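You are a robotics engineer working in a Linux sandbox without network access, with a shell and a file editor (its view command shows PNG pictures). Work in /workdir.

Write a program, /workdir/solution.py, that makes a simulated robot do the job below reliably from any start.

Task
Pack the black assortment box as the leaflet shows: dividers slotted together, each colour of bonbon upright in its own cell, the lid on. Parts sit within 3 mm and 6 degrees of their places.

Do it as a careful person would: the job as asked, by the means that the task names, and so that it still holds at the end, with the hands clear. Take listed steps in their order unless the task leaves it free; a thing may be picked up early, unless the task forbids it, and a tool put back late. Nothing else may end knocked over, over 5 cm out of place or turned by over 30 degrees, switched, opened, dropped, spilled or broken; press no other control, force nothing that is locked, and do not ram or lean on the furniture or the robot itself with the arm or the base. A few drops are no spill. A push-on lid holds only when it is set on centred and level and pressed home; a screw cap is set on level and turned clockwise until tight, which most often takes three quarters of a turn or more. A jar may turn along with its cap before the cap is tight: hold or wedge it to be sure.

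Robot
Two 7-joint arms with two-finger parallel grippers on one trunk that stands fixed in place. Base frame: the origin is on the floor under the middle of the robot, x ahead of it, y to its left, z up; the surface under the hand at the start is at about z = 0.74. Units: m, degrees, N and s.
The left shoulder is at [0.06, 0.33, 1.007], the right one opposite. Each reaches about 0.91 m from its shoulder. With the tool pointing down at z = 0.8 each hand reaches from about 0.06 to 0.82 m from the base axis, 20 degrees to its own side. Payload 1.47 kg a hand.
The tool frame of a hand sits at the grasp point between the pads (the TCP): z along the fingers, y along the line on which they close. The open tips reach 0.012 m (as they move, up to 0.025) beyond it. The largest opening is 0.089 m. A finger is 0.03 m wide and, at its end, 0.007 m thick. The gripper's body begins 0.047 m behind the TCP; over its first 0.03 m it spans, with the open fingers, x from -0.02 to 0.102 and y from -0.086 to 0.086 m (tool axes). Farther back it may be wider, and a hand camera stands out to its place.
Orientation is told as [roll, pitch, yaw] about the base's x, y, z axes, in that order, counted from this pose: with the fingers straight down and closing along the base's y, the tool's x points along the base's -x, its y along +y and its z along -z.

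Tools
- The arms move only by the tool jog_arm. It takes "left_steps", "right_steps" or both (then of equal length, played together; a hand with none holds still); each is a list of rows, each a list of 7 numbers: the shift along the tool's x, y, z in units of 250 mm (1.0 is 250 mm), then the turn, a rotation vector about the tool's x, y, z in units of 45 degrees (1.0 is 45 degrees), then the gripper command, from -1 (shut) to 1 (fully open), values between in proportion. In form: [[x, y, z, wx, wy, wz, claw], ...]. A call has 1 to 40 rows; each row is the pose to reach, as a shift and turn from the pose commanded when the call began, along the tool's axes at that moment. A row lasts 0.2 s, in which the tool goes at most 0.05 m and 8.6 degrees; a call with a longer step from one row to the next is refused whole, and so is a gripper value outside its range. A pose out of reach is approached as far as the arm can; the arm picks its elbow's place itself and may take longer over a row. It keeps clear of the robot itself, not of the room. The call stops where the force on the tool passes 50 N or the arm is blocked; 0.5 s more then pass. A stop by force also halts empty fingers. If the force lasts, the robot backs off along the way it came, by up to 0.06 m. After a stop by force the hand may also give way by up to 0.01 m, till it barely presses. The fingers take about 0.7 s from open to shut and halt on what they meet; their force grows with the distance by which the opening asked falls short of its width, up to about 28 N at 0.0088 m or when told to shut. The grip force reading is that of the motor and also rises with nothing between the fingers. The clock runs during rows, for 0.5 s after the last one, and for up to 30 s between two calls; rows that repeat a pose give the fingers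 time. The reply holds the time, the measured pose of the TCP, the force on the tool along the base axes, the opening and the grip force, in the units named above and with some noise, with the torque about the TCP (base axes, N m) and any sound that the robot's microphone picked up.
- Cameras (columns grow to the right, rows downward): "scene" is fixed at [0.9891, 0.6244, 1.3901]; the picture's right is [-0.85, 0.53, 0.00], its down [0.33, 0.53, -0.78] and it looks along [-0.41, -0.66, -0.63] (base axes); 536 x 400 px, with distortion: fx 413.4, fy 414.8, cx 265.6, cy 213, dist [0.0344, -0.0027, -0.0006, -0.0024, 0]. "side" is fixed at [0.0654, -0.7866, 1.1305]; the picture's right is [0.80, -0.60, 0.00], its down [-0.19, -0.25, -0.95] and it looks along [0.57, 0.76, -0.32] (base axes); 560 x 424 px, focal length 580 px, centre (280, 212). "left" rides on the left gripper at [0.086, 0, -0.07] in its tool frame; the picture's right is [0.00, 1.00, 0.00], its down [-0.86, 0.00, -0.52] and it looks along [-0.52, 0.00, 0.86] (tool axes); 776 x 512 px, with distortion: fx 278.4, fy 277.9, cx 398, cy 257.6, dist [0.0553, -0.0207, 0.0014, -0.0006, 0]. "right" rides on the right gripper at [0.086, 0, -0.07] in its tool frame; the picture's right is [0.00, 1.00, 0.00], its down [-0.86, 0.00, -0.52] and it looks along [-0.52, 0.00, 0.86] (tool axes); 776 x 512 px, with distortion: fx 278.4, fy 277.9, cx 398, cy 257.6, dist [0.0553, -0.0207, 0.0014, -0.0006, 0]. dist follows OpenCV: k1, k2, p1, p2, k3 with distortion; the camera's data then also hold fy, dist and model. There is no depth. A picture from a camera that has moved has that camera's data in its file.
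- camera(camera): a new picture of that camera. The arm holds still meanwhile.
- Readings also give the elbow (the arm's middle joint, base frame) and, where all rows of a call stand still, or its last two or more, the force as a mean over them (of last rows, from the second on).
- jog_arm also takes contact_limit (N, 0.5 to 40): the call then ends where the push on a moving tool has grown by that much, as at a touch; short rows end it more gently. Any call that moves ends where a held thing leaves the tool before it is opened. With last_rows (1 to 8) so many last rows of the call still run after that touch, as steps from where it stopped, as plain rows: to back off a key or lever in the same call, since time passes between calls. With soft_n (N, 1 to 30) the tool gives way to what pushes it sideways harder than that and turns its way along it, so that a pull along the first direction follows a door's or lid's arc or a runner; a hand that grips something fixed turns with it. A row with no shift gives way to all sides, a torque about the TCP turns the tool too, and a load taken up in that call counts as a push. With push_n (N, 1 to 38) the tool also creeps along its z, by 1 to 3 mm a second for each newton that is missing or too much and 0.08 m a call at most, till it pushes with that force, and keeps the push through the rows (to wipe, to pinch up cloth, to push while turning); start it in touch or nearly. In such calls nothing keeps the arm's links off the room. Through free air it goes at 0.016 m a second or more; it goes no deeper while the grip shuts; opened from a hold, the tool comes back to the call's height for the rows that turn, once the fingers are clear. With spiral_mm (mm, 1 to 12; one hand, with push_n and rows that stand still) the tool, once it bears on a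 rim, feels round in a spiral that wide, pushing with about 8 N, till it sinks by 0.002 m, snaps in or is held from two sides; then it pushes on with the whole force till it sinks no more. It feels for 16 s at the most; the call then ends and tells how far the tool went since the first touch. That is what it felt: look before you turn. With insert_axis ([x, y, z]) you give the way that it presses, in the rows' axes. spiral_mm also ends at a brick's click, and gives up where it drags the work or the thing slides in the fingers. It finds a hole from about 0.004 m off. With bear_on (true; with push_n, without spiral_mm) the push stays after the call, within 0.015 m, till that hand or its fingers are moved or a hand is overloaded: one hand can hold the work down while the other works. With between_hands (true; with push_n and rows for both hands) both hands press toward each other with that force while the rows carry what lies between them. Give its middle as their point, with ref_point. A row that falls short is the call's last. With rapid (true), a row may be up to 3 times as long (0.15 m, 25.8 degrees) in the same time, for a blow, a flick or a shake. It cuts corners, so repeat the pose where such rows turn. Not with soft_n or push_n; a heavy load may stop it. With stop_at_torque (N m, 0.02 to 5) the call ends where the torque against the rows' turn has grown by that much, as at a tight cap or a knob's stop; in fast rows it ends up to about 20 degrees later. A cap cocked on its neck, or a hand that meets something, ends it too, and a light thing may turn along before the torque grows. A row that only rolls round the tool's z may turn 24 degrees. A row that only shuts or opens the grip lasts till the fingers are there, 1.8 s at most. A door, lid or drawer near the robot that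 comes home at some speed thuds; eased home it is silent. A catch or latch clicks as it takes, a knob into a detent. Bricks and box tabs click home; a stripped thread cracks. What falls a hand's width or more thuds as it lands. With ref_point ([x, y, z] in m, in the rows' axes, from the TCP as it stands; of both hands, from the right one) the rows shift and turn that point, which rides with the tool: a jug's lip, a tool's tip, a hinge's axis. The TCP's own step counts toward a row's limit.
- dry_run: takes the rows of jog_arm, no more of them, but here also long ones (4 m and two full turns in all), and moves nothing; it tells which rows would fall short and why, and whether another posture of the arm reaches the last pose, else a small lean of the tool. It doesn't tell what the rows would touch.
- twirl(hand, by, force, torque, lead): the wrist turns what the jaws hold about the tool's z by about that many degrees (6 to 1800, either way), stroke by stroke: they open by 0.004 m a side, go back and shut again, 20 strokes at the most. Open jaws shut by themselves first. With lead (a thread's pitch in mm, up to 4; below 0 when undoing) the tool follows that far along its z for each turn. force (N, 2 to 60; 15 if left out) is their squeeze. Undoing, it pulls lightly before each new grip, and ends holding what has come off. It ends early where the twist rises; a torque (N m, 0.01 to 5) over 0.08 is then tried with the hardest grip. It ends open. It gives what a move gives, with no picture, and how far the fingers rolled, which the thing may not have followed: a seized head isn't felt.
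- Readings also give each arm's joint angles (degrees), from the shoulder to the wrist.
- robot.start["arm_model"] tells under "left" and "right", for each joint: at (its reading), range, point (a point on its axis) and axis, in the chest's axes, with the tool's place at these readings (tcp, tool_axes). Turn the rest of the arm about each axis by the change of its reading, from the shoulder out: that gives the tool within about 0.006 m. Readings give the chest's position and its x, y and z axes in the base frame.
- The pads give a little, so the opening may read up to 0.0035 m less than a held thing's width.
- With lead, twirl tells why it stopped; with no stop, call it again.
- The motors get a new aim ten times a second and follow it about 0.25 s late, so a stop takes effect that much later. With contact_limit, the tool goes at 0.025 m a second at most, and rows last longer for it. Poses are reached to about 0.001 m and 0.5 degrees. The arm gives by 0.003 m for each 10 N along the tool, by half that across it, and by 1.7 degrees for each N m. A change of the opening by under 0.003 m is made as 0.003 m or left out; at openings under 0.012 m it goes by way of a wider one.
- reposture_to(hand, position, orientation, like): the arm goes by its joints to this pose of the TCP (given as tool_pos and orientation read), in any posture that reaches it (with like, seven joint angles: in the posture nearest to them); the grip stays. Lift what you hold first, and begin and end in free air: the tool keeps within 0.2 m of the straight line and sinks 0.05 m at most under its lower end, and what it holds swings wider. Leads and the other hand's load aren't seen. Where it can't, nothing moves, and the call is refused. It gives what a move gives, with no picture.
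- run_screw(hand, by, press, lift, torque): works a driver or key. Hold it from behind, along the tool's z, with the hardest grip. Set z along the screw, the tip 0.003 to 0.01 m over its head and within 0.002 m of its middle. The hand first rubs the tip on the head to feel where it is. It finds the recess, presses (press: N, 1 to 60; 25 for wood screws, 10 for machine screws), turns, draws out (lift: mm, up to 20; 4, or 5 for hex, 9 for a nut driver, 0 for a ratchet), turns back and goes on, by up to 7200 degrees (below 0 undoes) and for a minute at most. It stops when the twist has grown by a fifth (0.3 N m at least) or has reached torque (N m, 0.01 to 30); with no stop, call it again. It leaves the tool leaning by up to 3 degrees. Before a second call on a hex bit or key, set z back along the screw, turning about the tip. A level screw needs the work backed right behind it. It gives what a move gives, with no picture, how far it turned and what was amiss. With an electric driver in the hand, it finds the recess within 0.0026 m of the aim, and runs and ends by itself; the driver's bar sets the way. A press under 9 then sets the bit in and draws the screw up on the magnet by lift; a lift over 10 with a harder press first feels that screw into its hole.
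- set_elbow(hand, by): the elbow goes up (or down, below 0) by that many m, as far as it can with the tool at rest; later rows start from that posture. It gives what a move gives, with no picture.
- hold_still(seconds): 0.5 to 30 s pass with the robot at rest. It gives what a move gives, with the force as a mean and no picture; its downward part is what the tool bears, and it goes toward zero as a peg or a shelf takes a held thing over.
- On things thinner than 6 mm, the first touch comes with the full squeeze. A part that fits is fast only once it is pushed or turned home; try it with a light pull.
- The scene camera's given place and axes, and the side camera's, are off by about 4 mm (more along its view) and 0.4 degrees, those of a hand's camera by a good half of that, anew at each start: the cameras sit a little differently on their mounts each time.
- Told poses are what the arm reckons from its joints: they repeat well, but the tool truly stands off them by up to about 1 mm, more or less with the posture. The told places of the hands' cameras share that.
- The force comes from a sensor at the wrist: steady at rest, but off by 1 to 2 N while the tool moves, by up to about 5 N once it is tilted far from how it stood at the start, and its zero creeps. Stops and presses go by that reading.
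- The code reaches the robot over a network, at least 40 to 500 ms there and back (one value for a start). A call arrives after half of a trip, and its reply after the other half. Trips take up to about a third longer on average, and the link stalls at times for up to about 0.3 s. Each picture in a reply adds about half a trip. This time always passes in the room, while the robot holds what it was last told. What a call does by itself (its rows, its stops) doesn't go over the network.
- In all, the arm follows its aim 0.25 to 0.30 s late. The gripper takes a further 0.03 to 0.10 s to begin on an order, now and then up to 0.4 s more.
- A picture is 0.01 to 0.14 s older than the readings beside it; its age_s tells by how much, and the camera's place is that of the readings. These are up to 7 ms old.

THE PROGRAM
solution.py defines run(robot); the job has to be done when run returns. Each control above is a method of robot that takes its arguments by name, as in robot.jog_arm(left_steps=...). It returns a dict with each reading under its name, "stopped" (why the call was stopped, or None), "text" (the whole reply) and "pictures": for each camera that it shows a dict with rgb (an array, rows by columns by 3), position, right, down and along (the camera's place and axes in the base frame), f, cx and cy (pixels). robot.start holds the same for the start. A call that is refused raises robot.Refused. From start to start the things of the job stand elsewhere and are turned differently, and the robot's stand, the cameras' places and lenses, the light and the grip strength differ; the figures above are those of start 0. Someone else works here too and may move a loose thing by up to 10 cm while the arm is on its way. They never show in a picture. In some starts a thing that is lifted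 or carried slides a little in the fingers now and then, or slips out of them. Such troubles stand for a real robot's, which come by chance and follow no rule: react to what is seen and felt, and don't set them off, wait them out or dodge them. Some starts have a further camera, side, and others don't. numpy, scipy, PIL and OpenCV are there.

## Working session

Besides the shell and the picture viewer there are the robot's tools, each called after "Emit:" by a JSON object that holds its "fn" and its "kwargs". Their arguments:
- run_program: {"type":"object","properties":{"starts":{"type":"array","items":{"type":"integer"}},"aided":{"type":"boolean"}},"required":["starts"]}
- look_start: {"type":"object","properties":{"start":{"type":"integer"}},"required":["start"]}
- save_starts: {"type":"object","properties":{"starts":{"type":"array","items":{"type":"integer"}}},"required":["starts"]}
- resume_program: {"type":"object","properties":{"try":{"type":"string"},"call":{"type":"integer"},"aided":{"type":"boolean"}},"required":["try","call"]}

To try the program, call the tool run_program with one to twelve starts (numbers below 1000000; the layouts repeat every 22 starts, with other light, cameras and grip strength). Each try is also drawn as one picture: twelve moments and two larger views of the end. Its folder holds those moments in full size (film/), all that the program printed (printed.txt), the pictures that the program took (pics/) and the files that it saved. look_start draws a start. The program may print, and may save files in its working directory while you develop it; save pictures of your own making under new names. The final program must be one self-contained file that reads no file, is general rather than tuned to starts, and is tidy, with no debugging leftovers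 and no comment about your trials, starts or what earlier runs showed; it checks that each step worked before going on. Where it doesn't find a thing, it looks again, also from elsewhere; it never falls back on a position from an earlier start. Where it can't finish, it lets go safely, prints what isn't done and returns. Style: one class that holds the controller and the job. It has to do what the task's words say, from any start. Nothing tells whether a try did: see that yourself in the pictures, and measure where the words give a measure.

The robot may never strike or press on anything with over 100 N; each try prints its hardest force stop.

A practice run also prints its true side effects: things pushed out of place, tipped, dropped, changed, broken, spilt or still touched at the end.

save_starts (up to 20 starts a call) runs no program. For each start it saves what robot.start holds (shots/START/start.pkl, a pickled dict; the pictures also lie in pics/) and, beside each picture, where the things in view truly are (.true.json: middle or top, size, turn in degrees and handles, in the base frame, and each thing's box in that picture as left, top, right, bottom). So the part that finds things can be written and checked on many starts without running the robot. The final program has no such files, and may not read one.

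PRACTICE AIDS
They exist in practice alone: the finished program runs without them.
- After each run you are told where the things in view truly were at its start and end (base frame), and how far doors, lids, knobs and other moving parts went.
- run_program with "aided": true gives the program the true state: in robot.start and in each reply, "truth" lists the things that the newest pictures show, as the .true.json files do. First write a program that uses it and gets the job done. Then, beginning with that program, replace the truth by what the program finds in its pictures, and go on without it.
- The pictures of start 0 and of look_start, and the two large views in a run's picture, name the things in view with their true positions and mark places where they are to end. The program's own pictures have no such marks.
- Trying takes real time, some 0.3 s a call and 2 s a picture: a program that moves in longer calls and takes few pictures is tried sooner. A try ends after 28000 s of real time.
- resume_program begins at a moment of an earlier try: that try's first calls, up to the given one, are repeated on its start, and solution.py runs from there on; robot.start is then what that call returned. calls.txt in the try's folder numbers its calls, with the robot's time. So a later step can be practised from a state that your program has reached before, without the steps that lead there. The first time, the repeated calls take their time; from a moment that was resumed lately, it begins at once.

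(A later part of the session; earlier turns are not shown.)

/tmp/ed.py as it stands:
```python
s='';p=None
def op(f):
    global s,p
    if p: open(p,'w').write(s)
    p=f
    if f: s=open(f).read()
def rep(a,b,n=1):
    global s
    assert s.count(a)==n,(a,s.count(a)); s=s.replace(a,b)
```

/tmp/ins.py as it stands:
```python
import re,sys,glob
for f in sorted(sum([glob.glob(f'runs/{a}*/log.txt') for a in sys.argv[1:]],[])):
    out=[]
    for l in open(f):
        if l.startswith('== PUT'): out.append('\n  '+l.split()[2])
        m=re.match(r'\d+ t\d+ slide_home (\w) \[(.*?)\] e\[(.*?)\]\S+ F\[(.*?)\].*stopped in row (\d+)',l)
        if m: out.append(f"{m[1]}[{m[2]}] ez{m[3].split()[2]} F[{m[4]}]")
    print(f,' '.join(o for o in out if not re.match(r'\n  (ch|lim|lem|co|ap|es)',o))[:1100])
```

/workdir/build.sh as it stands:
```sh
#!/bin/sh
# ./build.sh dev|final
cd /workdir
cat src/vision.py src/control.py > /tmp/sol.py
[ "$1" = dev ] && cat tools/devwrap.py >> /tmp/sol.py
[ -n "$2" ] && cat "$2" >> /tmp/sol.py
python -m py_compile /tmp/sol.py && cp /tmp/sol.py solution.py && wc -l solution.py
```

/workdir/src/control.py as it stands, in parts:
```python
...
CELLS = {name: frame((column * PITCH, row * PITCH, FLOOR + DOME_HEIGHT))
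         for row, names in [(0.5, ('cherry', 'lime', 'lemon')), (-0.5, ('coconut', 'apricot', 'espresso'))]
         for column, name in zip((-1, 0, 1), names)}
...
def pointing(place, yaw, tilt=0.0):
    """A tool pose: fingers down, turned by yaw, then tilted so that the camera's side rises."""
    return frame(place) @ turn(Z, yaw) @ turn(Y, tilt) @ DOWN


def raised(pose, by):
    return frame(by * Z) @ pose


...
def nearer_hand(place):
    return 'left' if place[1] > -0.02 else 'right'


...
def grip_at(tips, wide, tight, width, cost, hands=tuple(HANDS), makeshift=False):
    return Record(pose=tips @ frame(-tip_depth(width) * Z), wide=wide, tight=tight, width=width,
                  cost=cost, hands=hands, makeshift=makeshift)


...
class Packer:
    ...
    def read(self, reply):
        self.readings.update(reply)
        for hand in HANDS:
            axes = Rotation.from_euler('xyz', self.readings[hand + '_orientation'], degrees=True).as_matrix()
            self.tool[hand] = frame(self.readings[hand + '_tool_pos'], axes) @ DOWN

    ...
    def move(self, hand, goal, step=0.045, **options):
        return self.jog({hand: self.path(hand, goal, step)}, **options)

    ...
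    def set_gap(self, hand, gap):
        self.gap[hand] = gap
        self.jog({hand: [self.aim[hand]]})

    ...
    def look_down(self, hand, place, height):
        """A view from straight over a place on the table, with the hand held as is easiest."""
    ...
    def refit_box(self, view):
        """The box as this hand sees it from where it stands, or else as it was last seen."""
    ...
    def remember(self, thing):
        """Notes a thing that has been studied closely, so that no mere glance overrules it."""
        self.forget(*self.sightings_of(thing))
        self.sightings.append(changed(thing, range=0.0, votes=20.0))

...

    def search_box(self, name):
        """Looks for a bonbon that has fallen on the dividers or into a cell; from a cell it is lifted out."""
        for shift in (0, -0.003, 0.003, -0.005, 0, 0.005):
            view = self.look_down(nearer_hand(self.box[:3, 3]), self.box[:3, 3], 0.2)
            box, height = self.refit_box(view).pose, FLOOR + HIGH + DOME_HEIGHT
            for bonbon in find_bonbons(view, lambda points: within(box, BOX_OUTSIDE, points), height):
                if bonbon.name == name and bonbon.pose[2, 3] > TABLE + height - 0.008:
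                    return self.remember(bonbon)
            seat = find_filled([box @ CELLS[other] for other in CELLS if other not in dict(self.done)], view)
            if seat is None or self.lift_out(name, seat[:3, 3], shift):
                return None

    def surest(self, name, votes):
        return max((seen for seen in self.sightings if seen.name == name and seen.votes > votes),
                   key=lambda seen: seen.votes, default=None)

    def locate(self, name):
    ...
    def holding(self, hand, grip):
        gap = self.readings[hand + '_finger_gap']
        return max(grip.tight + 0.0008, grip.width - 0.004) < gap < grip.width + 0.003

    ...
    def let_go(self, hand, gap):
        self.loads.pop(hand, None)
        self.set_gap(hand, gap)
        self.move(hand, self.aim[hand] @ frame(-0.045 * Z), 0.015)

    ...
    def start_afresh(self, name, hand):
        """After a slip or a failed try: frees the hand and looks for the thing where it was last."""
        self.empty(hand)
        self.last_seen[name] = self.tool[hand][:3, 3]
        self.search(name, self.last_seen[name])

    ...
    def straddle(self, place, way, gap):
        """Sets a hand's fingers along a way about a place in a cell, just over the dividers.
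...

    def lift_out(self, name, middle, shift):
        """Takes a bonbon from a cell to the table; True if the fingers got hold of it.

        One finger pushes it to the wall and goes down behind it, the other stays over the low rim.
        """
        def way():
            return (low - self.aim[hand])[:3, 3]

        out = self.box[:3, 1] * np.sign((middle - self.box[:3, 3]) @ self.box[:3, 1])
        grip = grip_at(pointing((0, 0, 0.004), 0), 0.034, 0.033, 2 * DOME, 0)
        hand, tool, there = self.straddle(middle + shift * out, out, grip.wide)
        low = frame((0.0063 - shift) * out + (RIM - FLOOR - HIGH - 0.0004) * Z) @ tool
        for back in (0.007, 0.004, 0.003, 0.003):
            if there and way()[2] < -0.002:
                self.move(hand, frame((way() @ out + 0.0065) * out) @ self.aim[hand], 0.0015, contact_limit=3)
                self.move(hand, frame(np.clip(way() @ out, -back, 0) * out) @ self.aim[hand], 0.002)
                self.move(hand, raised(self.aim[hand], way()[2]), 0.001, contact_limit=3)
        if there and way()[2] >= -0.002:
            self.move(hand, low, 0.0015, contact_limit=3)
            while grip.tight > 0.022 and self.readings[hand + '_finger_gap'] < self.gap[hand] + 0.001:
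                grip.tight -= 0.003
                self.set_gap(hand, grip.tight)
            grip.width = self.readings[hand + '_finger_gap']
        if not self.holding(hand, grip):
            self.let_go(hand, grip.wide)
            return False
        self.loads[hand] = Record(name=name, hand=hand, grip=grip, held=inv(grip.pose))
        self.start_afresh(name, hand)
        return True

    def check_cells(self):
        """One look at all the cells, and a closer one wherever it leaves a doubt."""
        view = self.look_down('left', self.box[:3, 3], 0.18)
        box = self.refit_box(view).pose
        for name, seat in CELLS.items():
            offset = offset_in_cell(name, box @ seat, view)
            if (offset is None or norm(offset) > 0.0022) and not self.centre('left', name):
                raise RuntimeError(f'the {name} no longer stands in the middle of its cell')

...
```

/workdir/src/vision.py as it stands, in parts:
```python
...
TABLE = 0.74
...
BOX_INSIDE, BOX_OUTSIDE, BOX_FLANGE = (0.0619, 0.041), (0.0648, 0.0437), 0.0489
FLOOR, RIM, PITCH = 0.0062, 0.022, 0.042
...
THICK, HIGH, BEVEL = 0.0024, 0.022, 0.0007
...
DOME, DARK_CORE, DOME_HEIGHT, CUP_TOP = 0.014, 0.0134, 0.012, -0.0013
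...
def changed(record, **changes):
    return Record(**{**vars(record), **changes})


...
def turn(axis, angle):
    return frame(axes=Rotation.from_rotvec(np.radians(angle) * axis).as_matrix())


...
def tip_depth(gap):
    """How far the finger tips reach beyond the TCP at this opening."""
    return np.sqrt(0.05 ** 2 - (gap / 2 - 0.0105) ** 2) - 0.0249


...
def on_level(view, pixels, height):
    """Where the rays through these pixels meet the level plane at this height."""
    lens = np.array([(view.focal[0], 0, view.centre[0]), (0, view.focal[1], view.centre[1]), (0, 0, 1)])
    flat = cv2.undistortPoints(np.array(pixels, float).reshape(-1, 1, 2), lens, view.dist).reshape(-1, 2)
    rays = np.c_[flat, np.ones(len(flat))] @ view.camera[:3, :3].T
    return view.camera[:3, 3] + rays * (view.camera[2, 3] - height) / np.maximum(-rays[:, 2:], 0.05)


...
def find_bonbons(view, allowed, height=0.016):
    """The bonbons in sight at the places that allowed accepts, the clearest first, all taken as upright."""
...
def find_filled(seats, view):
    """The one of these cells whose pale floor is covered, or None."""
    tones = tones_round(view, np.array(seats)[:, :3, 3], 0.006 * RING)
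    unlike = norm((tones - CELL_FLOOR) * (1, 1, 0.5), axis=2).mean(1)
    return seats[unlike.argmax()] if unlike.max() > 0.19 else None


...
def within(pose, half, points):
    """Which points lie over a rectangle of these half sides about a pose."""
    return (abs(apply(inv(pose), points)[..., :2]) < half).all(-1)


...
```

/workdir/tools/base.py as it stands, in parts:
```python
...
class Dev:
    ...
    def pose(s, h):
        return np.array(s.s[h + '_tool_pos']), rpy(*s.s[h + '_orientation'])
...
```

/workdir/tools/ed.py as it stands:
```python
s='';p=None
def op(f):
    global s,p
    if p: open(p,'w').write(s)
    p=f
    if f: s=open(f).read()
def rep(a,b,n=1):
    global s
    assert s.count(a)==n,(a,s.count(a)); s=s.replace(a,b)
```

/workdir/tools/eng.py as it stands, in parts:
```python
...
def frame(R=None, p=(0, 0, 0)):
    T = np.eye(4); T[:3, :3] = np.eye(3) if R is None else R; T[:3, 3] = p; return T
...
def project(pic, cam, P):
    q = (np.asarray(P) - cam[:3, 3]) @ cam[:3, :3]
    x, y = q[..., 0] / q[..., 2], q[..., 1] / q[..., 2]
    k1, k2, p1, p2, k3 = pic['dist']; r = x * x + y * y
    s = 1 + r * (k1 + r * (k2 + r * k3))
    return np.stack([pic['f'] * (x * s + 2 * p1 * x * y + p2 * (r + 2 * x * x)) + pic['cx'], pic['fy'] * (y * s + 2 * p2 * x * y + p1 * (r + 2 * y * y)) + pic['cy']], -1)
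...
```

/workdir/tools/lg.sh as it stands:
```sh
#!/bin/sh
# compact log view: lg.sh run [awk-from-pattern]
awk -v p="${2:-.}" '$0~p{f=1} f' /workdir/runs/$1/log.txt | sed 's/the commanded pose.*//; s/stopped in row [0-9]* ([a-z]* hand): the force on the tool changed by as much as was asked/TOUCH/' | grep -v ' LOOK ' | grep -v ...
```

```bash
cd /workdir && grep -c '!! nudge' runs/0[12][0-9]*/log.txt runs/03*/log.txt | grep -v ':0'; for r in $(grep -l '!! nudge' runs/*/log.txt); do echo $r; grep -B3 -A14 '!! nudge' $r | grep -E 'CELL|nudge' | cut -c1-150 | head -16; done | head -70
```

```text
runs/014_start11/log.txt:1
runs/014_start24/log.txt:3
runs/014_start3/log.txt:2
runs/014_start37/log.txt:1
runs/023_start10/log.txt:1
runs/026_start13/log.txt:1
runs/026_start15/log.txt:7
runs/026_start17/log.txt:1
runs/026_start20/log.txt:2
runs/026_start21/log.txt:1
runs/026_start3/log.txt:1
runs/014_start11/log.txt
   FIT CELL cherry [623.5 151.3 757.8] y-89.7 l0.0 d[-1.6 -1.3 0.2][-0.0 -0.0 -0.0] 0.94/34 TRUE [623 150 759] y-145 t0
   !! nudge
82 t162 drop_in/centre_bonbons/nudge/travel l [623.1 151.3 808.8] e[-0.4 0.0 -0.1]0.0 F[0.5 0.2 0.0] g25.9/0.0 q[28 -12 -39]
83 t164 drop_in/centre_bonbons/nudge l [624.1 151.1 793.9] e[0.6 -0.2 0.0]0.0 F[0.3 0.3 -0.4] g25.9/0.0 q[28 -12 -39]
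84 t165 drop_in/centre_bonbons/nudge/settle l [624.1 151.1 794.0] e[0.8 -0.2 0.1]0.0 F[0.2 0.3 -0.4] g25.9/0.1 q[28 -12 -39]
85 t166 drop_in/centre_bonbons/nudge/settle l [623.4 151.7 794.2] e[0.5 0.2 0.4]0.1 F[0.3 0.2 -0.3] g25.9/0.0 q[28 -12 -39]
86 t169 drop_in/centre_bonbons/nudge l [627.8 155.3 793.8] e[-0.3 -0.4 -0.0]0.0 F[0.0 0.2 0.1] g25.9/0.3 q[27 -12 -40]
87 t171 drop_in/centre_bonbons/nudge l [624.8 152.9 813.5] e[-0.1 -0.1 -0.3]0.1 F[0.3 0.2 -0.4] g25.9/0.0 q[28 -12 -39]
   FIT CELL cherry [623.9 152.1 757.4] y-89.7 l0.0 d[-1.2 -0.6 0.1][0.0 -0.0 -0.0] 0.92/33 TRUE [624 151 759] y-146 t0
runs/014_start24/log.txt
   FIT CELL cherry [676.0 96.5 757.4] y-90.0 l0.0 d[1.4 -4.6 0.2][0.0 -0.0 -0.0] 1.00/36 TRUE [676 97 759] y13 t0
   !! nudge
103 t176 drop_in/centre_bonbons/nudge/park/rest r [380.1 -460.0 980.3] e[0.1 0.0 0.3]0.1 F[0.3 0.1 0.3] g29.6/0.0 q[30 -44 1]
104 t180 drop_in/centre_bonbons/nudge/travel l [675.4 96.6 809.0] e[-0.6 0.1 0.6]0.3 F[-0.3 -0.3 0.9] g25.8/0.0 q[16 7 40]
105 t182 drop_in/centre_bonbons/nudge l [675.8 96.0 793.5] e[-0.2 -0.5 0.1]0.3 F[-0.9 -0.3 1.9] g25.8/0.1 q[16 6 40]
106 t185 drop_in/centre_bonbons/nudge l [673.0 104.8 793.7] e[-0.3 -0.5 0.2]0.2 F[-0.4 -0.8 2.4] g25.8/0.2 q[16 6 39]
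107 t187 drop_in/centre_bonbons/nudge l [673.8 100.9 813.3] e[-0.6 -0.6 -0.2]0.2 F[-0.6 -0.3 0.6] g25.8/0.1 q[16 6 40]
   FIT CELL cherry [675.5 100.4 758.9] y-89.9 l0.0 d[0.1 -1.1 0.2][0.0 -0.0 -0.0] 0.97/35 TRUE [675 100 759] y14 t0
   FIT CELL lemon [677.7 15.5 758.9] y-89.8 l0.0 d[2.1 -1.6 0.3][0.0 -0.0 -0.0] 1.00/36 TRUE [677 15 759] y-65 t0
   !! nudge
139 t250 drop_in/centre_bonbons/nudge/travel l [677.4 15.6 810.1] e[-0.3 0.1 0.2]0.2 F[-0.7 -0.4 0.4] g25.5/0.0 q[32 -10 76]
140 t252 drop_in/centre_bonbons/nudge l [677.4 15.4 794.5] e[-0.3 -0.1 -0.4]0.2 F[-0.6 -0.5 0.5] g25.5/0.0 q[32 -10 76]
141 t254 drop_in/centre_bonbons/nudge l [672.1 19.6 795.4] e[0.2 -0.2 0.6]0.1 F[-0.2 -0.7 1.4] g25.5/0.6 q[33 -10 76]
142 t256 drop_in/centre_bonbons/nudge l [675.0 17.4 814.7] e[-0.1 0.1 -0.3]0.0 F[-0.6 -0.6 0.8] g25.5/0.1 q[33 -10 76]
   FIT CELL lemon [676.7 16.6 758.6] y-89.8 l0.0 d[1.2 -1.0 0.2][0.0 -0.0 -0.0] 1.00/36 TRUE [676 16 759] y-65 t0
   FIT CELL coconut [633.4 102.2 758.5] y-89.9 l0.0 d[0.4 1.2 0.2][0.0 -0.0 0.0] 0.95/37 TRUE [633 102 759] y143 t0
runs/014_start3/log.txt
   FIT CELL cherry [673.5 98.0 758.1] y-90.2 l0.0 d[-1.8 -1.5 0.2][-0.0 -0.0 0.0] 0.94/34 TRUE [673 99 759] y-42 t0
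   !! nudge
67 t137 drop_in/centre_bonbons/nudge/travel l [673.4 98.1 808.9] e[-0.1 0.1 -0.3]0.3 F[0.0 0.0 -0.3] g26.0/0.1 q[11 15 -22]
68 t139 drop_in/centre_bonbons/nudge l [673.9 97.6 793.9] e[0.4 -0.4 -0.3]0.2 F[0.1 0.0 0.1] g26.0/0.1 q[11 14 -22]
69 t141 drop_in/centre_bonbons/nudge l [679.1 102.2 794.6] e[0.2 -0.2 0.5]0.2 F[0.2 -0.5 1.5] g26.0/0.5 q[11 14 -23]
70 t143 drop_in/centre_bonbons/nudge l [675.8 100.0 814.0] e[-0.1 0.3 -0.2]0.2 F[0.3 0.1 -0.1] g26.0/0.1 q[11 15 -23]
   FIT CELL cherry [673.9 98.6 758.3] y-90.1 l0.0 d[-1.1 -0.7 0.1][-0.0 0.0 0.0] 0.92/33 TRUE [674 100 759] y-42 t0
   FIT CELL lemon [673.1 19.0 758.3] y-90.0 l0.0 d[-1.4 1.7 0.3][-0.0 0.0 -0.0] 1.00/36 TRUE [673 18 759] y107 t0
   !! nudge
106 t217 drop_in/centre_bonbons/nudge/park/rest r [380.7 -460.1 981.3] e[0.7 -0.1 1.3]0.1 F[0.5 -0.3 -0.1] g29.9/0.1 q[34 -46 3]
107 t222 drop_in/centre_bonbons/nudge/travel l [673.0 19.0 808.9] e[-0.1 -0.0 -0.3]0.1 F[0.0 0.1 -0.4] g26.0/0.0 q[27 0 66]
108 t224 drop_in/centre_bonbons/nudge l [673.5 19.0 794.1] e[0.4 -0.0 -0.1]0.1 F[0.1 0.0 0.0] g26.0/0.1 q[27 0 66]
109 t226 drop_in/centre_bonbons/nudge l [677.5 13.6 794.5] e[0.0 -0.2 0.3]0.1 F[-0.2 0.0 0.3] g26.0/0.1 q[27 0 67]
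110 t228 drop_in/centre_bonbons/nudge l [675.4 17.4 814.4] e[0.4 0.6 0.1]0.1 F[-0.2 0.0 0.0] g26.0/0.1 q[27 0 66]
   FIT CELL lemon [673.5 17.0 757.6] y-90.3 l0.0 d[-0.7 1.0 0.2][-0.0 0.0 -0.0] 1.00/36 TRUE [674 18 759] y107 t0
runs/014_start37/log.txt
   FIT CELL lime [678.5 -38.7 757.7] y-89.9 l0.0 d[3.4 2.2 0.2][0.0 0.0 0.0] 1.00/36 TRUE [678 -39 759] y83 t0
   !! nudge
85 t153 drop_in/centre_bonbons/nudge/travel r [678.3 -39.2 808.5] e[-0.2 -0.5 -0.3]0.1 F[-0.2 -0.9 -0.2] g26.0/0.0 q[29 -6 79]
86 t154 drop_in/centre_bonbons/nudge r [678.6 -38.8 793.8] e[0.1 -0.1 0.0]0.1 F[-0.2 -0.5 -0.3] g26.0/0.0 q[29 -6 79]
87 t157 drop_in/centre_bonbons/nudge r [671.8 -43.6 794.3] e[0.5 -0.1 0.5]0.1 F[0.0 -0.2 0.2] g26.0/0.0 q[29 -6 79]
88 t158 drop_in/centre_bonbons/nudge r [674.6 -41.1 814.0] e[-0.2 0.2 0.1]0.1 F[-0.4 -0.7 -0.4] g26.0/0.1 q[29 -6 79]
   FIT CELL lime [676.2 -40.7 757.8] y-89.9 l0.0 d[1.0 0.4 0.2][0.0 -0.0 -0.0] 1.00/36 TRUE [676 -41 759] y82 t0
runs/023_start10/log.txt
   FIT CELL lemon [621.5 -136.0 758.1] y-90.0 l0.0 d[-3.6 -2.5 0.3][-0.0 -0.0 -0.0] 1.00/36 TRUE [621 -136 759] y49 t0
   !! nudge
73 t721 go_on/drop_in/centre_bonbons/nudge/travel r [622.5 -135.4 809.7] e[1.0 0.6 0.6]0.2 F[0.3 0.1 0.4] g25.6/0.0 q[48 -36 58]
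74 t723 go_on/drop_in/centre_bonbons/nudge r [621.4 -135.7 793.2] e[-0.1 0.3 -0.9]0.2 F[0.4 -0.2 0.2] g25.6/0.0 q[48 -35 57]
75 t724 go_on/drop_in/centre_bonbons/nudge/settle r [621.1 -136.7 794.5] e[-0.5 -0.5 0.1]0.1 F[0.2 0.0 0.4] g25.6/0.1 q[48 -35 57]
76 t725 go_on/drop_in/centre_bonbons/nudge/settle r [621.6 -135.8 794.5] e[-0.3 -0.0 0.4]0.1 F[0.0 0.2 0.1] g25.6/0.1 q[48 -35 57]
77 t728 go_on/drop_in/centre_bonbons/nudge r [628.9 -131.3 794.4] e[-0.4 -0.6 0.3]0.1 F[0.2 0.3 0.4] g25.6/0.3 q[47 -35 58]
78 t730 go_on/drop_in/centre_bonbons/nudge r [625.9 -132.9 814.4] e[0.0 0.2 0.2]0.1 F[0.1 -0.1 -0.1] g25.6/0.1 q[48 -36 58]
   FIT CELL lemon [624.4 -134.0 758.1] y-90.0 l0.0 d[-0.6 -0.5 0.2][0.0 -0.0 0.0] 0.89/32 TRUE [624 -133 759] y49 t0
runs/026_start13/log.txt
   FIT CELL coconut [584.5 54.6 759.6] y-90.1 l0.0 d[0.9 2.7 0.2][-0.0 -0.0 0.0] 1.00/36 TRUE [584 55 759] y-33 t0
   !! nudge
117 t228 drop_in/centre_bonbons/nudge/travel l [584.5 54.7 810.1] e[0.0 0.1 -0.5]0.2 F[-0.1 -0.3 0.0] g26.0/0.0 q[33 -6 6]
118 t230 drop_in/centre_bonbons/nudge l [583.9 54.7 795.7] e[-0.6 0.1 0.1]0.2 F[-0.3 -0.2 0.1] g26.0/0.0 q[33 -6 6]
119 t232 drop_in/centre_bonbons/nudge l [581.9 46.9 796.0] e[-0.0 -0.7 0.4]0.2 F[-0.3 0.0 0.3] g26.0/0.2 q[34 -6 7]
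120 t234 drop_in/centre_bonbons/nudge l [583.2 51.5 815.5] e[0.0 0.3 -0.2]0.2 F[-0.1 -0.2 -0.2] g26.0/0.1 q[33 -6 6]
   FIT CELL coconut [584.0 52.5 759.5] y-90.1 l0.0 d[0.5 0.5 0.3][-0.0 -0.0 0.0] 1.00/36 TRUE [584 53 759] y-33 t0
runs/026_start15/log.txt
```

```bash
cd /workdir && grep -E 'CELL|!! nudge|nudge [lr] |PUT' runs/026_start15/log.txt | sed 's/drop_in.centre_bonbons.//' | cut -c1-140 | head -60; for r in runs/026*; do grep -A1 -E 'drop_in/let_go [lr]' $r/log.txt >/dev/null; awk '/== PUT/{f=0} /FIT CELL/&&!f{print $3,$9,$10; f=1}' $r/log.txt | tr '\n' ' '; echo; done
```

```text
== PUT long divider at call 9
== PUT short divider at call 24
== PUT short divider at call 38
== PUT cherry at call 54
   FIT CELL cherry [677.8 1.4 759.1] y-90.0 l0.0 d[1.8 -0.2 0.3][0.0 0.0 0.0] 1.00/36 TRUE [677 1 759] y-169 t0
== PUT lime at call 69
   FIT CELL lime [681.4 -40.2 759.3] y-90.0 l0.0 d[5.2 0.7 0.3][0.0 -0.0 -0.0] 0.97/35 TRUE [680 -40 759] y85 t0
   !! nudge
84 t164 nudge r [681.2 -40.6 795.1] e[-0.2 -0.4 -0.2]0.1 F[0.4 0.3 -0.1] g26.0/0.0 q[18 12 -68]
85 t167 nudge r [671.7 -41.6 795.6] e[0.1 -0.0 0.4]0.1 F[1.2 0.5 1.4] g26.0/0.3 q[18 12 -67]
86 t169 nudge r [675.1 -41.0 815.0] e[-0.5 0.1 -0.3]0.1 F[0.2 0.2 0.2] g26.0/0.1 q[18 12 -67]
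   FIT CELL lime [676.6 -40.6 759.0] y-90.0 l0.0 d[1.4 0.2 0.3][0.0 0.0 -0.0] 0.94/34 TRUE [676 -41 759] y84 t0
== PUT lemon at call 88
   FIT CELL lemon [676.9 -82.9 759.4] y-90.0 l0.0 d[0.7 0.1 0.3][0.0 -0.0 -0.0] 1.00/36 TRUE [676 -83 759] y-88 t0
== PUT coconut at call 100
   FIT CELL coconut [636.6 3.9 759.1] y-90.0 l0.0 d[3.5 2.7 0.3][0.0 0.0 -0.0] 1.00/36 TRUE [636 4 759] y100 t0
   !! nudge
117 t229 nudge l [636.5 3.7 795.3] e[-0.1 -0.2 0.2]0.3 F[0.4 -0.3 -0.1] g26.0/0.1 q[38 -13 -28]
118 t232 nudge l [629.2 -1.7 796.0] e[-0.3 0.0 0.9]0.3 F[0.5 0.0 0.2] g26.0/0.2 q[39 -13 -28]
119 t233 nudge l [632.5 1.2 815.6] e[-0.0 0.5 0.2]0.2 F[0.3 0.2 -0.1] g26.0/0.0 q[38 -13 -28]
   FIT CELL coconut [634.9 2.6 757.4] y-89.8 l0.0 d[2.1 1.7 0.2][0.0 0.0 -0.0] 1.00/36 TRUE [635 3 759] y100 t0
   !! nudge
123 t239 nudge l [634.8 2.6 793.2] e[-0.1 0.0 -0.3]0.2 F[0.5 0.1 0.3] g26.0/0.0 q[38 -13 -28]
124 t242 nudge l [629.7 -1.8 794.3] e[0.6 0.2 0.9]0.2 F[0.3 -0.1 0.4] g26.0/0.2 q[39 -13 -27]
125 t243 nudge l [632.4 0.0 814.0] e[-0.0 -0.6 0.3]0.1 F[0.4 0.2 -0.3] g26.0/0.0 q[39 -13 -27]
   FIT CELL coconut [633.7 1.7 757.5] y-89.9 l0.0 d[0.9 0.9 0.2][0.0 -0.0 -0.0] 1.00/36 TRUE [634 2 759] y100 t0
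== PUT apricot at call 127
   FIT CELL apricot [633.7 -41.4 757.7] y-89.8 l0.0 d[0.5 -0.4 0.2][0.0 -0.0 -0.0] 1.00/36 TRUE [633 -42 759] y8 t0
== PUT espresso at call 140
   FIT CELL espresso [630.6 -81.6 759.0] y-90.0 l0.0 d[-2.5 1.6 -0.0][0.0 -0.0 -0.0] 0.64/23 TRUE [631 -82 759] y-139 t0
   !! nudge
156 t300 nudge r [630.4 -81.6 795.0] e[-0.2 -0.0 -0.3]0.1 F[0.2 0.3 0.3] g25.5/0.1 q[20 4 -32]
157 t302 nudge r [636.8 -85.6 795.5] e[-0.1 0.1 0.3]0.1 F[0.2 0.6 0.5] g26.0/0.2 q[20 4 -32]
158 t304 nudge r [633.4 -83.0 814.9] e[-0.1 0.5 -0.4]0.0 F[0.4 0.3 0.0] g26.0/0.1 q[20 4 -32]
   FIT CELL espresso [631.3 -81.7 759.1] y-89.9 l0.0 d[-1.8 1.3 -0.0][-0.0 0.0 0.0] 0.64/23 TRUE [632 -83 759] y-139 t0
   !! nudge
162 t310 nudge r [631.5 -82.0 795.2] e[0.2 -0.3 -0.1]0.3 F[0.0 0.1 0.0] g25.5/0.0 q[20 4 -30]
163 t312 nudge r [636.6 -85.5 795.4] e[-0.4 0.2 0.1]0.2 F[0.4 0.5 0.2] g26.0/0.0 q[20 4 -30]
164 t314 nudge r [633.2 -83.6 815.5] e[-0.4 -0.3 0.2]0.2 F[0.3 0.4 -0.1] g26.0/0.1 q[20 5 -30]
   FIT CELL espresso [631.4 -81.6 759.0] y-90.0 l0.0 d[-1.6 1.2 -0.0][-0.0 -0.0 0.0] 0.58/21 TRUE [632 -83 759] y-139 t0
   !! nudge
168 t320 nudge r [631.7 -81.8 795.1] e[0.3 -0.2 -0.2]0.1 F[0.2 0.3 0.2] g25.5/0.0 q[20 5 -26]
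169 t322 nudge r [637.0 -85.3 795.3] e[0.3 0.4 0.1]0.2 F[0.3 0.2 0.1] g26.0/0.0 q[20 4 -27]
170 t323 nudge r [634.0 -83.3 815.6] e[0.3 -0.2 0.4]0.0 F[0.5 -0.1 -0.3] g26.0/0.1 q[20 5 -27]
   FIT CELL espresso [631.2 -83.0 758.9] y-90.0 l0.0 d[-1.9 0.0 -0.0][0.0 -0.0 -0.0] 0.50/18 TRUE [632 -83 759] y-139 t0
   FIT CELL cherry [676.8 0.8 757.4] y-89.8 l0.0 d[1.8 0.1 0.1][-0.0 -0.0 0.0] 0.65/26 TRUE [677 1 759] y-169 t0
   FIT CELL lime [676.8 -40.9 757.5] y-89.8 l0.0 d[1.7 0.4 0.2][0.0 -0.0 -0.0] 0.93/27 TRUE [676 -41 759] y84 t0
   FIT CELL lemon [675.9 -83.0 757.5] y-89.8 l0.0 d[0.6 0.3 0.1][-0.0 0.0 0.0] 0.76/31 TRUE [676 -83 759] y-88 t0
   FIT CELL coconut [634.1 1.8 757.5] y-89.8 l0.0 d[1.1 1.2 0.1][0.0 -0.0 -0.0] 0.77/30 TRUE [634 2 759] y100 t0
   FIT CELL apricot [633.4 -41.7 757.6] y-89.8 l0.0 d[0.2 -0.3 0.2][-0.0 -0.0 0.0] 1.00/29 TRUE [633 -42 759] y8 t0
   FIT CELL espresso [630.5 -84.1 757.4] y-89.8 l0.0 d[-2.9 -0.7 0.0][-0.0 -0.0 -0.0] 0.47/14 TRUE [632 -83 759] y-139 t0
   !! nudge
178 t344 centre_bonbons/nudge r [630.4 -84.4 793.7] e[-0.1 -0.3 0.1]0.3 F[0.2 0.3 0.2] g25.5/0.1 q[12 15 -74]
179 t346 centre_bonbons/nudge r [637.2 -82.4 794.4] e[-0.6 -0.0 0.8]0.2 F[-0.1 0.4 0.5] g26.0/0.1 q[12 15 -74]
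180 t348 centre_bonbons/nudge r [633.3 -83.5 814.4] e[-0.4 -0.1 0.5]0.1 F[0.2 0.4 0.0] g26.0/0.1 q[12 15 -74]
   FIT CELL cherry [676.9 1.0 758.8] y-89.9 l0.0 d[1.7 -0.3 0.1][0.0 0.0 0.0] 0.77/30 TRUE [677 1 759] y-169 t0
   FIT CELL lime [677.1 -40.7 758.8] y-89.9 l0.0 d[1.8 0.0 0.1][0.0 0.0 0.0] 0.85/23 TRUE [676 -41 759] y84 t0
   FIT CELL lemon [675.9 -82.8 758.8] y-89.9 l0.0 d[0.6 -0.1 0.1][-0.0 0.0 -0.0] 0.83/34 TRUE [676 -83 759] y-88 t0
   FIT CELL coconut [634.2 2.0 758.7] y-89.9 l0.0 d[1.0 0.8 0.1][0.0 -0.0 -0.0] 0.78/32 TRUE [634 2 759] y100 t0
   FIT CELL apricot [633.5 -41.3 758.8] y-89.9 l0.0 d[0.2 -0.6 0.2][-0.0 0.0 -0.0] 1.00/31 TRUE [633 -42 759] y8 t0
cherry d[-0.5 -0.2 lime d[0.1 -0.9 lemon d[1.1 -0.6 coconut d[0.9 2.7 apricot d[-0.7 0.2 espresso d[-0.4 1.1 
cherry d[1.8 -0.2 lime d[5.2 0.7 lemon d[0.7 0.1 coconut d[3.5 2.7 apricot d[0.5 -0.4 espresso d[-2.5 1.6 
cherry d[0.3 -0.8 lime d[1.1 -0.3 lemon d[0.7 0.3 coconut d[-1.9 3.5 apricot d[-0.4 -0.4 espresso d[0.3 0.6 
cherry d[2.5 -2.2 lime d[-1.3 -1.8 lemon d[-0.4 -0.7 coconut d[-0.3 0.2 apricot d[0.3 -0.8 espresso d[-0.6 0.5 
cherry d[-0.4 -0.5 lime d[-1.8 -0.3 lemon d[1.6 -2.0 coconut d[-0.2 0.1 apricot d[-0.6 0.3 espresso d[-0.9 -0.3 
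cherry d[-0.2 -0.7 lime d[0.2 0.4 lemon d[0.4 -0.2 coconut d[0.4 1.7 apricot d[-1.2 -1.5 espresso d[-1.0 -0.5 
```

```bash
cd /workdir && tools/lg.sh 033_start17 'DROP espresso' 200 | grep -v survey | grep -v refit_box | sed 's/locate.search_box.//' | cut -c1-150 | sed -n '8,44p'; tools/lg.sh 033_start17 'DROP cherry' 200 | grep lift_out | sed 's/locate.search_box.//' | cut -c1-130 | head -28
```

```text
== PUT espresso at call 364
   !! search_box espresso
366 t787 look_down/travel l [587.0 58.8 850.3] e[0.2 -0.1 0.2]0.2 F[-0.3 0.9 -0.2] g29.5/0.0 q[41 -13 33]
   PLAN espresso [651 89 773] lean 0 left yaw -180 tilt -8 cost 3.84 crowd 3.76 room 0.075 twist 21 spare 0.050
368 t790 take/travel l [661.3 89.2 844.8] e[0.5 0.4 0.2]0.1 F[-0.2 0.9 -0.1] g43.6/0.0 q[25 -7 17]
   FIT confirm espresso [650.5 88.5 776.5] y0.0 l0.0 d[-0.3 -0.3 3.1][-0.0 -0.0 0.0] 0.15/6 TRUE [650 87 781] y-73 t0
   FIT stance espresso [649.6 87.8 779.5] y98.1 l8.6 d[-0.9 -0.7 3.0][-9.2 3.0 98.1] 0.44/17 TRUE [650 87 781] y-73 t0
   !! take failed espresso
   !! search_box espresso
370 t792 look_down/travel l [587.2 59.2 850.4] e[-0.3 -0.1 0.3]0.1 F[-0.3 0.7 -0.2] g43.6/0.0 q[41 -13 33]
   PLAN espresso [651 89 777] lean 0 left yaw -180 tilt -0 cost 2.47 crowd 2.70 room 0.091 twist 22 spare 0.085
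372 t794 take/travel l [650.5 88.7 848.4] e[-0.3 0.1 -0.3]0.2 F[-0.4 0.6 -0.6] g43.6/0.1 q[28 -8 19]
   FIT confirm espresso [648.3 87.8 776.9] y-0.0 l0.0 d[-2.6 -0.9 0.2][-0.0 -0.0 -0.0] 0.44/15 TRUE [650 87 781] y-73 t0
   FIT stance espresso [646.9 87.7 775.2] y-0.0 l0.0 d[-1.4 -0.1 -1.7][0.0 0.0 -0.0] 0.41/14 TRUE [650 87 781] y-73 t0
   !! take failed espresso
   !! search_box espresso
374 t797 look_down/travel l [588.0 59.4 849.7] e[0.4 0.1 -0.4]0.2 F[-0.9 0.7 -0.2] g43.6/0.0 q[41 -13 33]
   PLAN espresso [651 89 773] lean 0 left yaw -180 tilt -8 cost 3.86 crowd 3.78 room 0.075 twist 21 spare 0.050
376 t800 take/travel l [661.5 89.1 844.5] e[0.7 0.3 0.0]0.2 F[-0.5 0.7 -0.4] g43.6/0.2 q[25 -7 17]
   FIT confirm espresso [650.3 88.0 775.1] y0.0 l0.0 d[-0.5 -0.9 1.9][-0.0 -0.0 0.0] 0.12/5 TRUE [650 87 781] y-73 t0
   FIT stance espresso [650.5 87.9 779.8] y-119.2 l24.2 d[0.2 -0.1 4.7][28.5 6.8 -118.5] 0.42/17 TRUE [650 87 781] y-73 t0
   !! take failed espresso
   !! search_box espresso
378 t802 look_down/travel l [587.3 59.4 849.8] e[-0.3 0.1 -0.3]0.2 F[-0.2 0.6 -0.1] g43.6/0.1 q[41 -13 33]
   !! search espresso
380 t804 locate/search/look_down/travel l [550.8 54.3 880.0] e[-0.0 0.5 -0.1]0.2 F[-0.4 0.8 -0.6] g43.6/0.1 q[44 -14 37]
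382 t807 locate/search/look_down/travel l [620.8 123.9 880.8] e[-0.0 0.1 0.7]0.2 F[-0.5 0.9 -0.3] g43.6/0.1 q[34 -14 23]
   PLAN espresso [709 -55 761] lean 0 right yaw -90 tilt 8 cost 0.08 crowd 0.00 room 0.052 twist 70 spare 0.034
406 t845 take/travel r [708.2 -64.3 832.1] e[-0.7 0.9 0.2]0.4 F[-0.7 0.1 0.6] g44.5/0.0 q[24 -8 -77]
   FIT confirm espresso [708.9 -55.2 760.6] y0.0 l0.0 d[0.0 0.0 0.0][0.0 0.0 0.0] 0.00/0 TRUE [650 87 781] y-73 t0
   FIT stance espresso [708.9 -55.2 760.0] y0.0 l0.0 d[0.0 0.0 -0.6][0.0 0.0 0.0] 0.00/0 TRUE [650 87 781] y-73 t0
   !! take failed espresso
   !! search_box espresso
409 t855 look_down/travel l [588.4 58.3 850.0] e[0.7 -0.5 -0.1]0.3 F[-0.2 0.8 -0.7] g43.6/0.0 q[30 -1 39]
   PLAN espresso [651 89 776] lean 0 left yaw -180 tilt -0 cost 2.68 crowd 2.92 room 0.091 twist 22 spare 0.086
411 t857 take/travel l [651.4 88.7 847.9] e[0.8 -0.4 -0.3]0.1 F[-0.4 0.5 -0.2] g43.6/0.1 q[20 3 24]
   FIT confirm espresso [647.1 88.1 775.4] y0.0 l0.0 d[-3.6 -1.1 -0.8][-0.0 0.0 0.0] 0.44/15 TRUE [650 87 781] y-73 t0
   !! lift_out cherry
28 t154 lift_out/straddle/travel l [675.4 59.7 808.8] e[0.4 0.6 -0.7]0.2 F[0.1 0.8 -0.8] g33.7/0.0 q[10 23 -56]
29 t156 lift_out/straddle l [675.2 59.6 794.7] e[0.2 0.5 0.2]0.1 F[0.5 0.6 -0.4] g33.7/0.1 q[10 23 -56]
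30 t158 lift_out l [683.4 59.3 795.6] e[-4.4 0.1 1.0]0.2 F[-0.9 0.3 2.4] g34.0/0.4 q[10 23 -57] TOUCH; 
31 t159 lift_out l [680.8 59.4 794.9] e[-0.5 0.1 -0.7]0.1 F[-0.5 0.3 1.8] g34.0/0.6 q[10 23 -57]
32 t161 lift_out l [681.7 59.3 795.4] e[0.6 -0.0 7.5]0.1 F[-0.9 0.4 1.6] g34.0/0.4 q[10 23 -57] TOUCH; 
33 t163 lift_out l [686.8 59.5 796.4] e[-1.0 0.2 1.0]0.0 F[-0.2 0.5 2.4] g34.0/0.7 q[10 22 -57] TOUCH; 
34 t164 lift_out l [682.7 59.3 794.8] e[-0.1 -0.2 -1.6]0.1 F[-0.7 0.5 2.4] g34.0/0.2 q[10 23 -57]
35 t166 lift_out l [682.5 59.0 794.6] e[-0.3 -0.5 6.7]0.1 F[-0.6 0.7 1.7] g34.0/0.8 q[10 23 -57] TOUCH; 
36 t167 lift_out l [687.4 59.1 796.2] e[-0.4 0.1 1.6]0.1 F[-0.4 0.3 2.3] g34.0/0.6 q[10 22 -57]
37 t168 lift_out l [684.5 59.6 795.2] e[-0.2 0.6 0.1]0.0 F[-0.8 0.2 2.7] g34.0/0.9 q[10 22 -57]
38 t170 lift_out l [684.7 59.2 795.3] e[0.0 0.2 7.4]0.0 F[-0.7 0.7 1.6] g34.0/0.5 q[10 22 -57] TOUCH; 
39 t171 lift_out l [688.6 59.3 796.2] e[0.8 0.1 0.9]0.1 F[-0.4 0.2 2.6] g34.0/0.9 q[11 22 -58]
40 t172 lift_out l [684.9 59.5 795.2] e[0.1 0.3 -0.1]0.0 F[-0.5 0.2 1.7] g34.0/0.8 q[10 22 -57]
41 t174 lift_out l [684.4 59.1 794.8] e[-0.4 -0.2 6.9]0.0 F[-0.4 0.7 2.1] g34.0/0.6 q[10 22 -57] TOUCH; 
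42 t175 lift_out/let_go/set_gap l [684.4 59.0 794.8] e[0.0 -0.1 0.0]0.1 F[-0.3 0.7 1.9] g34.0/0.2 q[10 22 -57]
43 t176 lift_out/let_go l [684.7 59.4 838.3] e[0.1 0.3 -1.5]0.1 F[0.4 0.5 -1.0] g33.7/0.1 q[10 23 -58]
   !! lift_out cherry
46 t182 lift_out/straddle/travel l [673.0 59.3 809.0] e[0.5 -0.4 -0.1]0.1 F[0.0 0.2 -0.8] g33.7/0.0 q[10 23 -56]
47 t184 lift_out/straddle l [672.9 59.7 793.9] e[0.4 0.0 -0.2]0.1 F[0.1 0.4 -0.5] g33.7/0.1 q[10 23 -56]
48 t186 lift_out l [684.8 59.4 795.0] e[-3.5 -0.3 0.9]0.1 F[0.0 0.5 0.4] g34.0/0.0 q[10 22 -57] TOUCH; 
49 t187 lift_out l [681.5 59.8 794.0] e[-0.3 0.4 -1.0]0.0 F[0.6 0.8 -0.2] g33.7/0.1 q[10 22 -57]
50 t189 lift_out l [681.4 59.9 792.2] e[-0.3 0.4 4.7]0.0 F[0.1 0.6 -0.3] g33.7/0.0 q[10 22 -57] TOUCH; 
51 t191 lift_out l [685.6 59.6 793.4] e[-2.7 -0.3 1.2]0.0 F[0.2 0.1 0.3] g34.0/0.4 q[10 22 -57] TOUCH; 
52 t192 lift_out l [681.4 60.0 792.0] e[-0.4 0.4 -1.4]0.1 F[0.0 0.5 -0.8] g33.7/0.1 q[10 22 -57]
53 t194 lift_out l [682.0 59.8 786.5] e[0.3 0.1 -1.0]0.0 F[0.0 0.5 -0.7] g33.7/0.1 q[10 22 -57]
54 t194 lift_out l [681.7 60.0 787.4] e[-0.1 0.3 -0.1]0.1 F[-0.1 0.4 -0.7] g33.7/0.0 q[10 22 -57]
55 t196 lift_out/set_gap l [681.7 60.0 787.4] e[-0.1 0.3 -0.1]0.4 F[0.0 0.3 -0.2] g29.5/0.4 q[10 22 -56]
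```

```bash
cd /workdir && cat > /tmp/e.py <<'EOF'
exec(open('tools/ed.py').read()); op('src/control.py')
i=s.index('    def search_box('); j=s.index('    def surest(')
s=s[:i]+'''    def search_box(self, name):
        """Looks for a bonbon that has fallen on the dividers or into a cell; from a cell it is lifted out."""
        for shift in (0, -0.003, 0.003, 0, -0.005, 0.005, -0.002, 0.002):
            view = self.look_down(nearer_hand(self.box[:3, 3]), self.box[:3, 3], 0.2)
            box, height = self.refit_box(view).pose, FLOOR + HIGH + DOME_HEIGHT
            for bonbon in find_bonbons(view, lambda points: within(box, BOX_OUTSIDE, points), height):
                if bonbon.name == name and bonbon.pose[2, 3] > TABLE + height - 0.009:
                    place = on_level(view, project(view, bonbon.pose[:3, 3]), TABLE + height)[0]
                    self.remember(changed(bonbon, pose=frame(place)))
            seat = find_filled([box @ CELLS[other] for other in CELLS if other not in dict(self.done)], view)
            if seat is not None and not self.surest(name, 0.6):
                self.lift_out(name, seat[:3, 3], shift)
            if seat is None or self.surest(name, 0.6):
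                return

'''+s[j:]
i=s.index('    def lift_out('); j=s.index('    def check_cells(')
s=s[:i]+'''    def lift_out(self, name, middle, shift):
        """Takes a bonbon from a cell to the table.

        One finger pushes it to the wall and works its way down behind it. Then the hand rolls, so
        that this finger gets under the bonbon's middle while the other stays over the low rim.
        """
        def way():
            return (low - self.aim[hand])[:3, 3]

        out = self.box[:3, 1] * np.sign((middle - self.box[:3, 3]) @ self.box[:3, 1])
        grip = grip_at(pointing((0, 0, 0.002), 0), 0.034, 0.03, 2 * DOME, 0)
        hand, tool, there = self.straddle(middle + shift * out, out, grip.wide)
        low = frame((0.0063 - shift) * out + (RIM - FLOOR - HIGH - 0.0004) * Z) @ tool
        for back in (0.007, 0.004, 0.003):
            if there and way()[2] < -0.002:
                self.move(hand, frame((way() @ out + 0.0065) * out) @ self.aim[hand], 0.0015, contact_limit=3)
                self.move(hand, frame(np.clip(way() @ out, -back, 0) * out) @ self.aim[hand], 0.002)
                self.move(hand, raised(self.aim[hand], way()[2]), 0.001, contact_limit=3)
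        if there and way()[2] >= -0.002:
            tips = frame(middle + 0.005 * out + 0.002 * Z, (turn(np.cross(out, Z), 10) @ tool)[:3, :3])
            self.gap[hand] = grip.tight
            self.move(hand, tips @ frame(-tip_depth(grip.tight) * Z), 0.001, contact_limit=3)
            while grip.tight > 0.022 and self.squeeze(hand) < 2:
                grip.tight -= 0.003
                self.set_gap(hand, grip.tight)
            grip.width = self.readings[hand + '_finger_gap']
        if self.holding(hand, grip):
            self.loads[hand] = Record(name=name, hand=hand, grip=grip, held=inv(grip.pose))
            self.move(hand, raised(self.aim[hand], 0.025), 0.004)
            self.start_afresh(name, hand)
        else:
            self.let_go(hand, grip.wide)

    def squeeze(self, hand):
        """The force with which both fingers press on a thing."""
        return self.readings[hand + '_grasp_force'] - abs(self.readings[hand + '_wrist_force'] @ self.tool[hand][:3, 1])

'''+s[j:]
op(None)
EOF
python /tmp/e.py && ./build.sh dev
cp /tmp/x.py tools/x_drop.py; cp /tmp/ins.py tools/ins.py; rm -rf /tmp/src_v3; cp -r src /tmp/src_v3
```

```text
1512 solution.py
```

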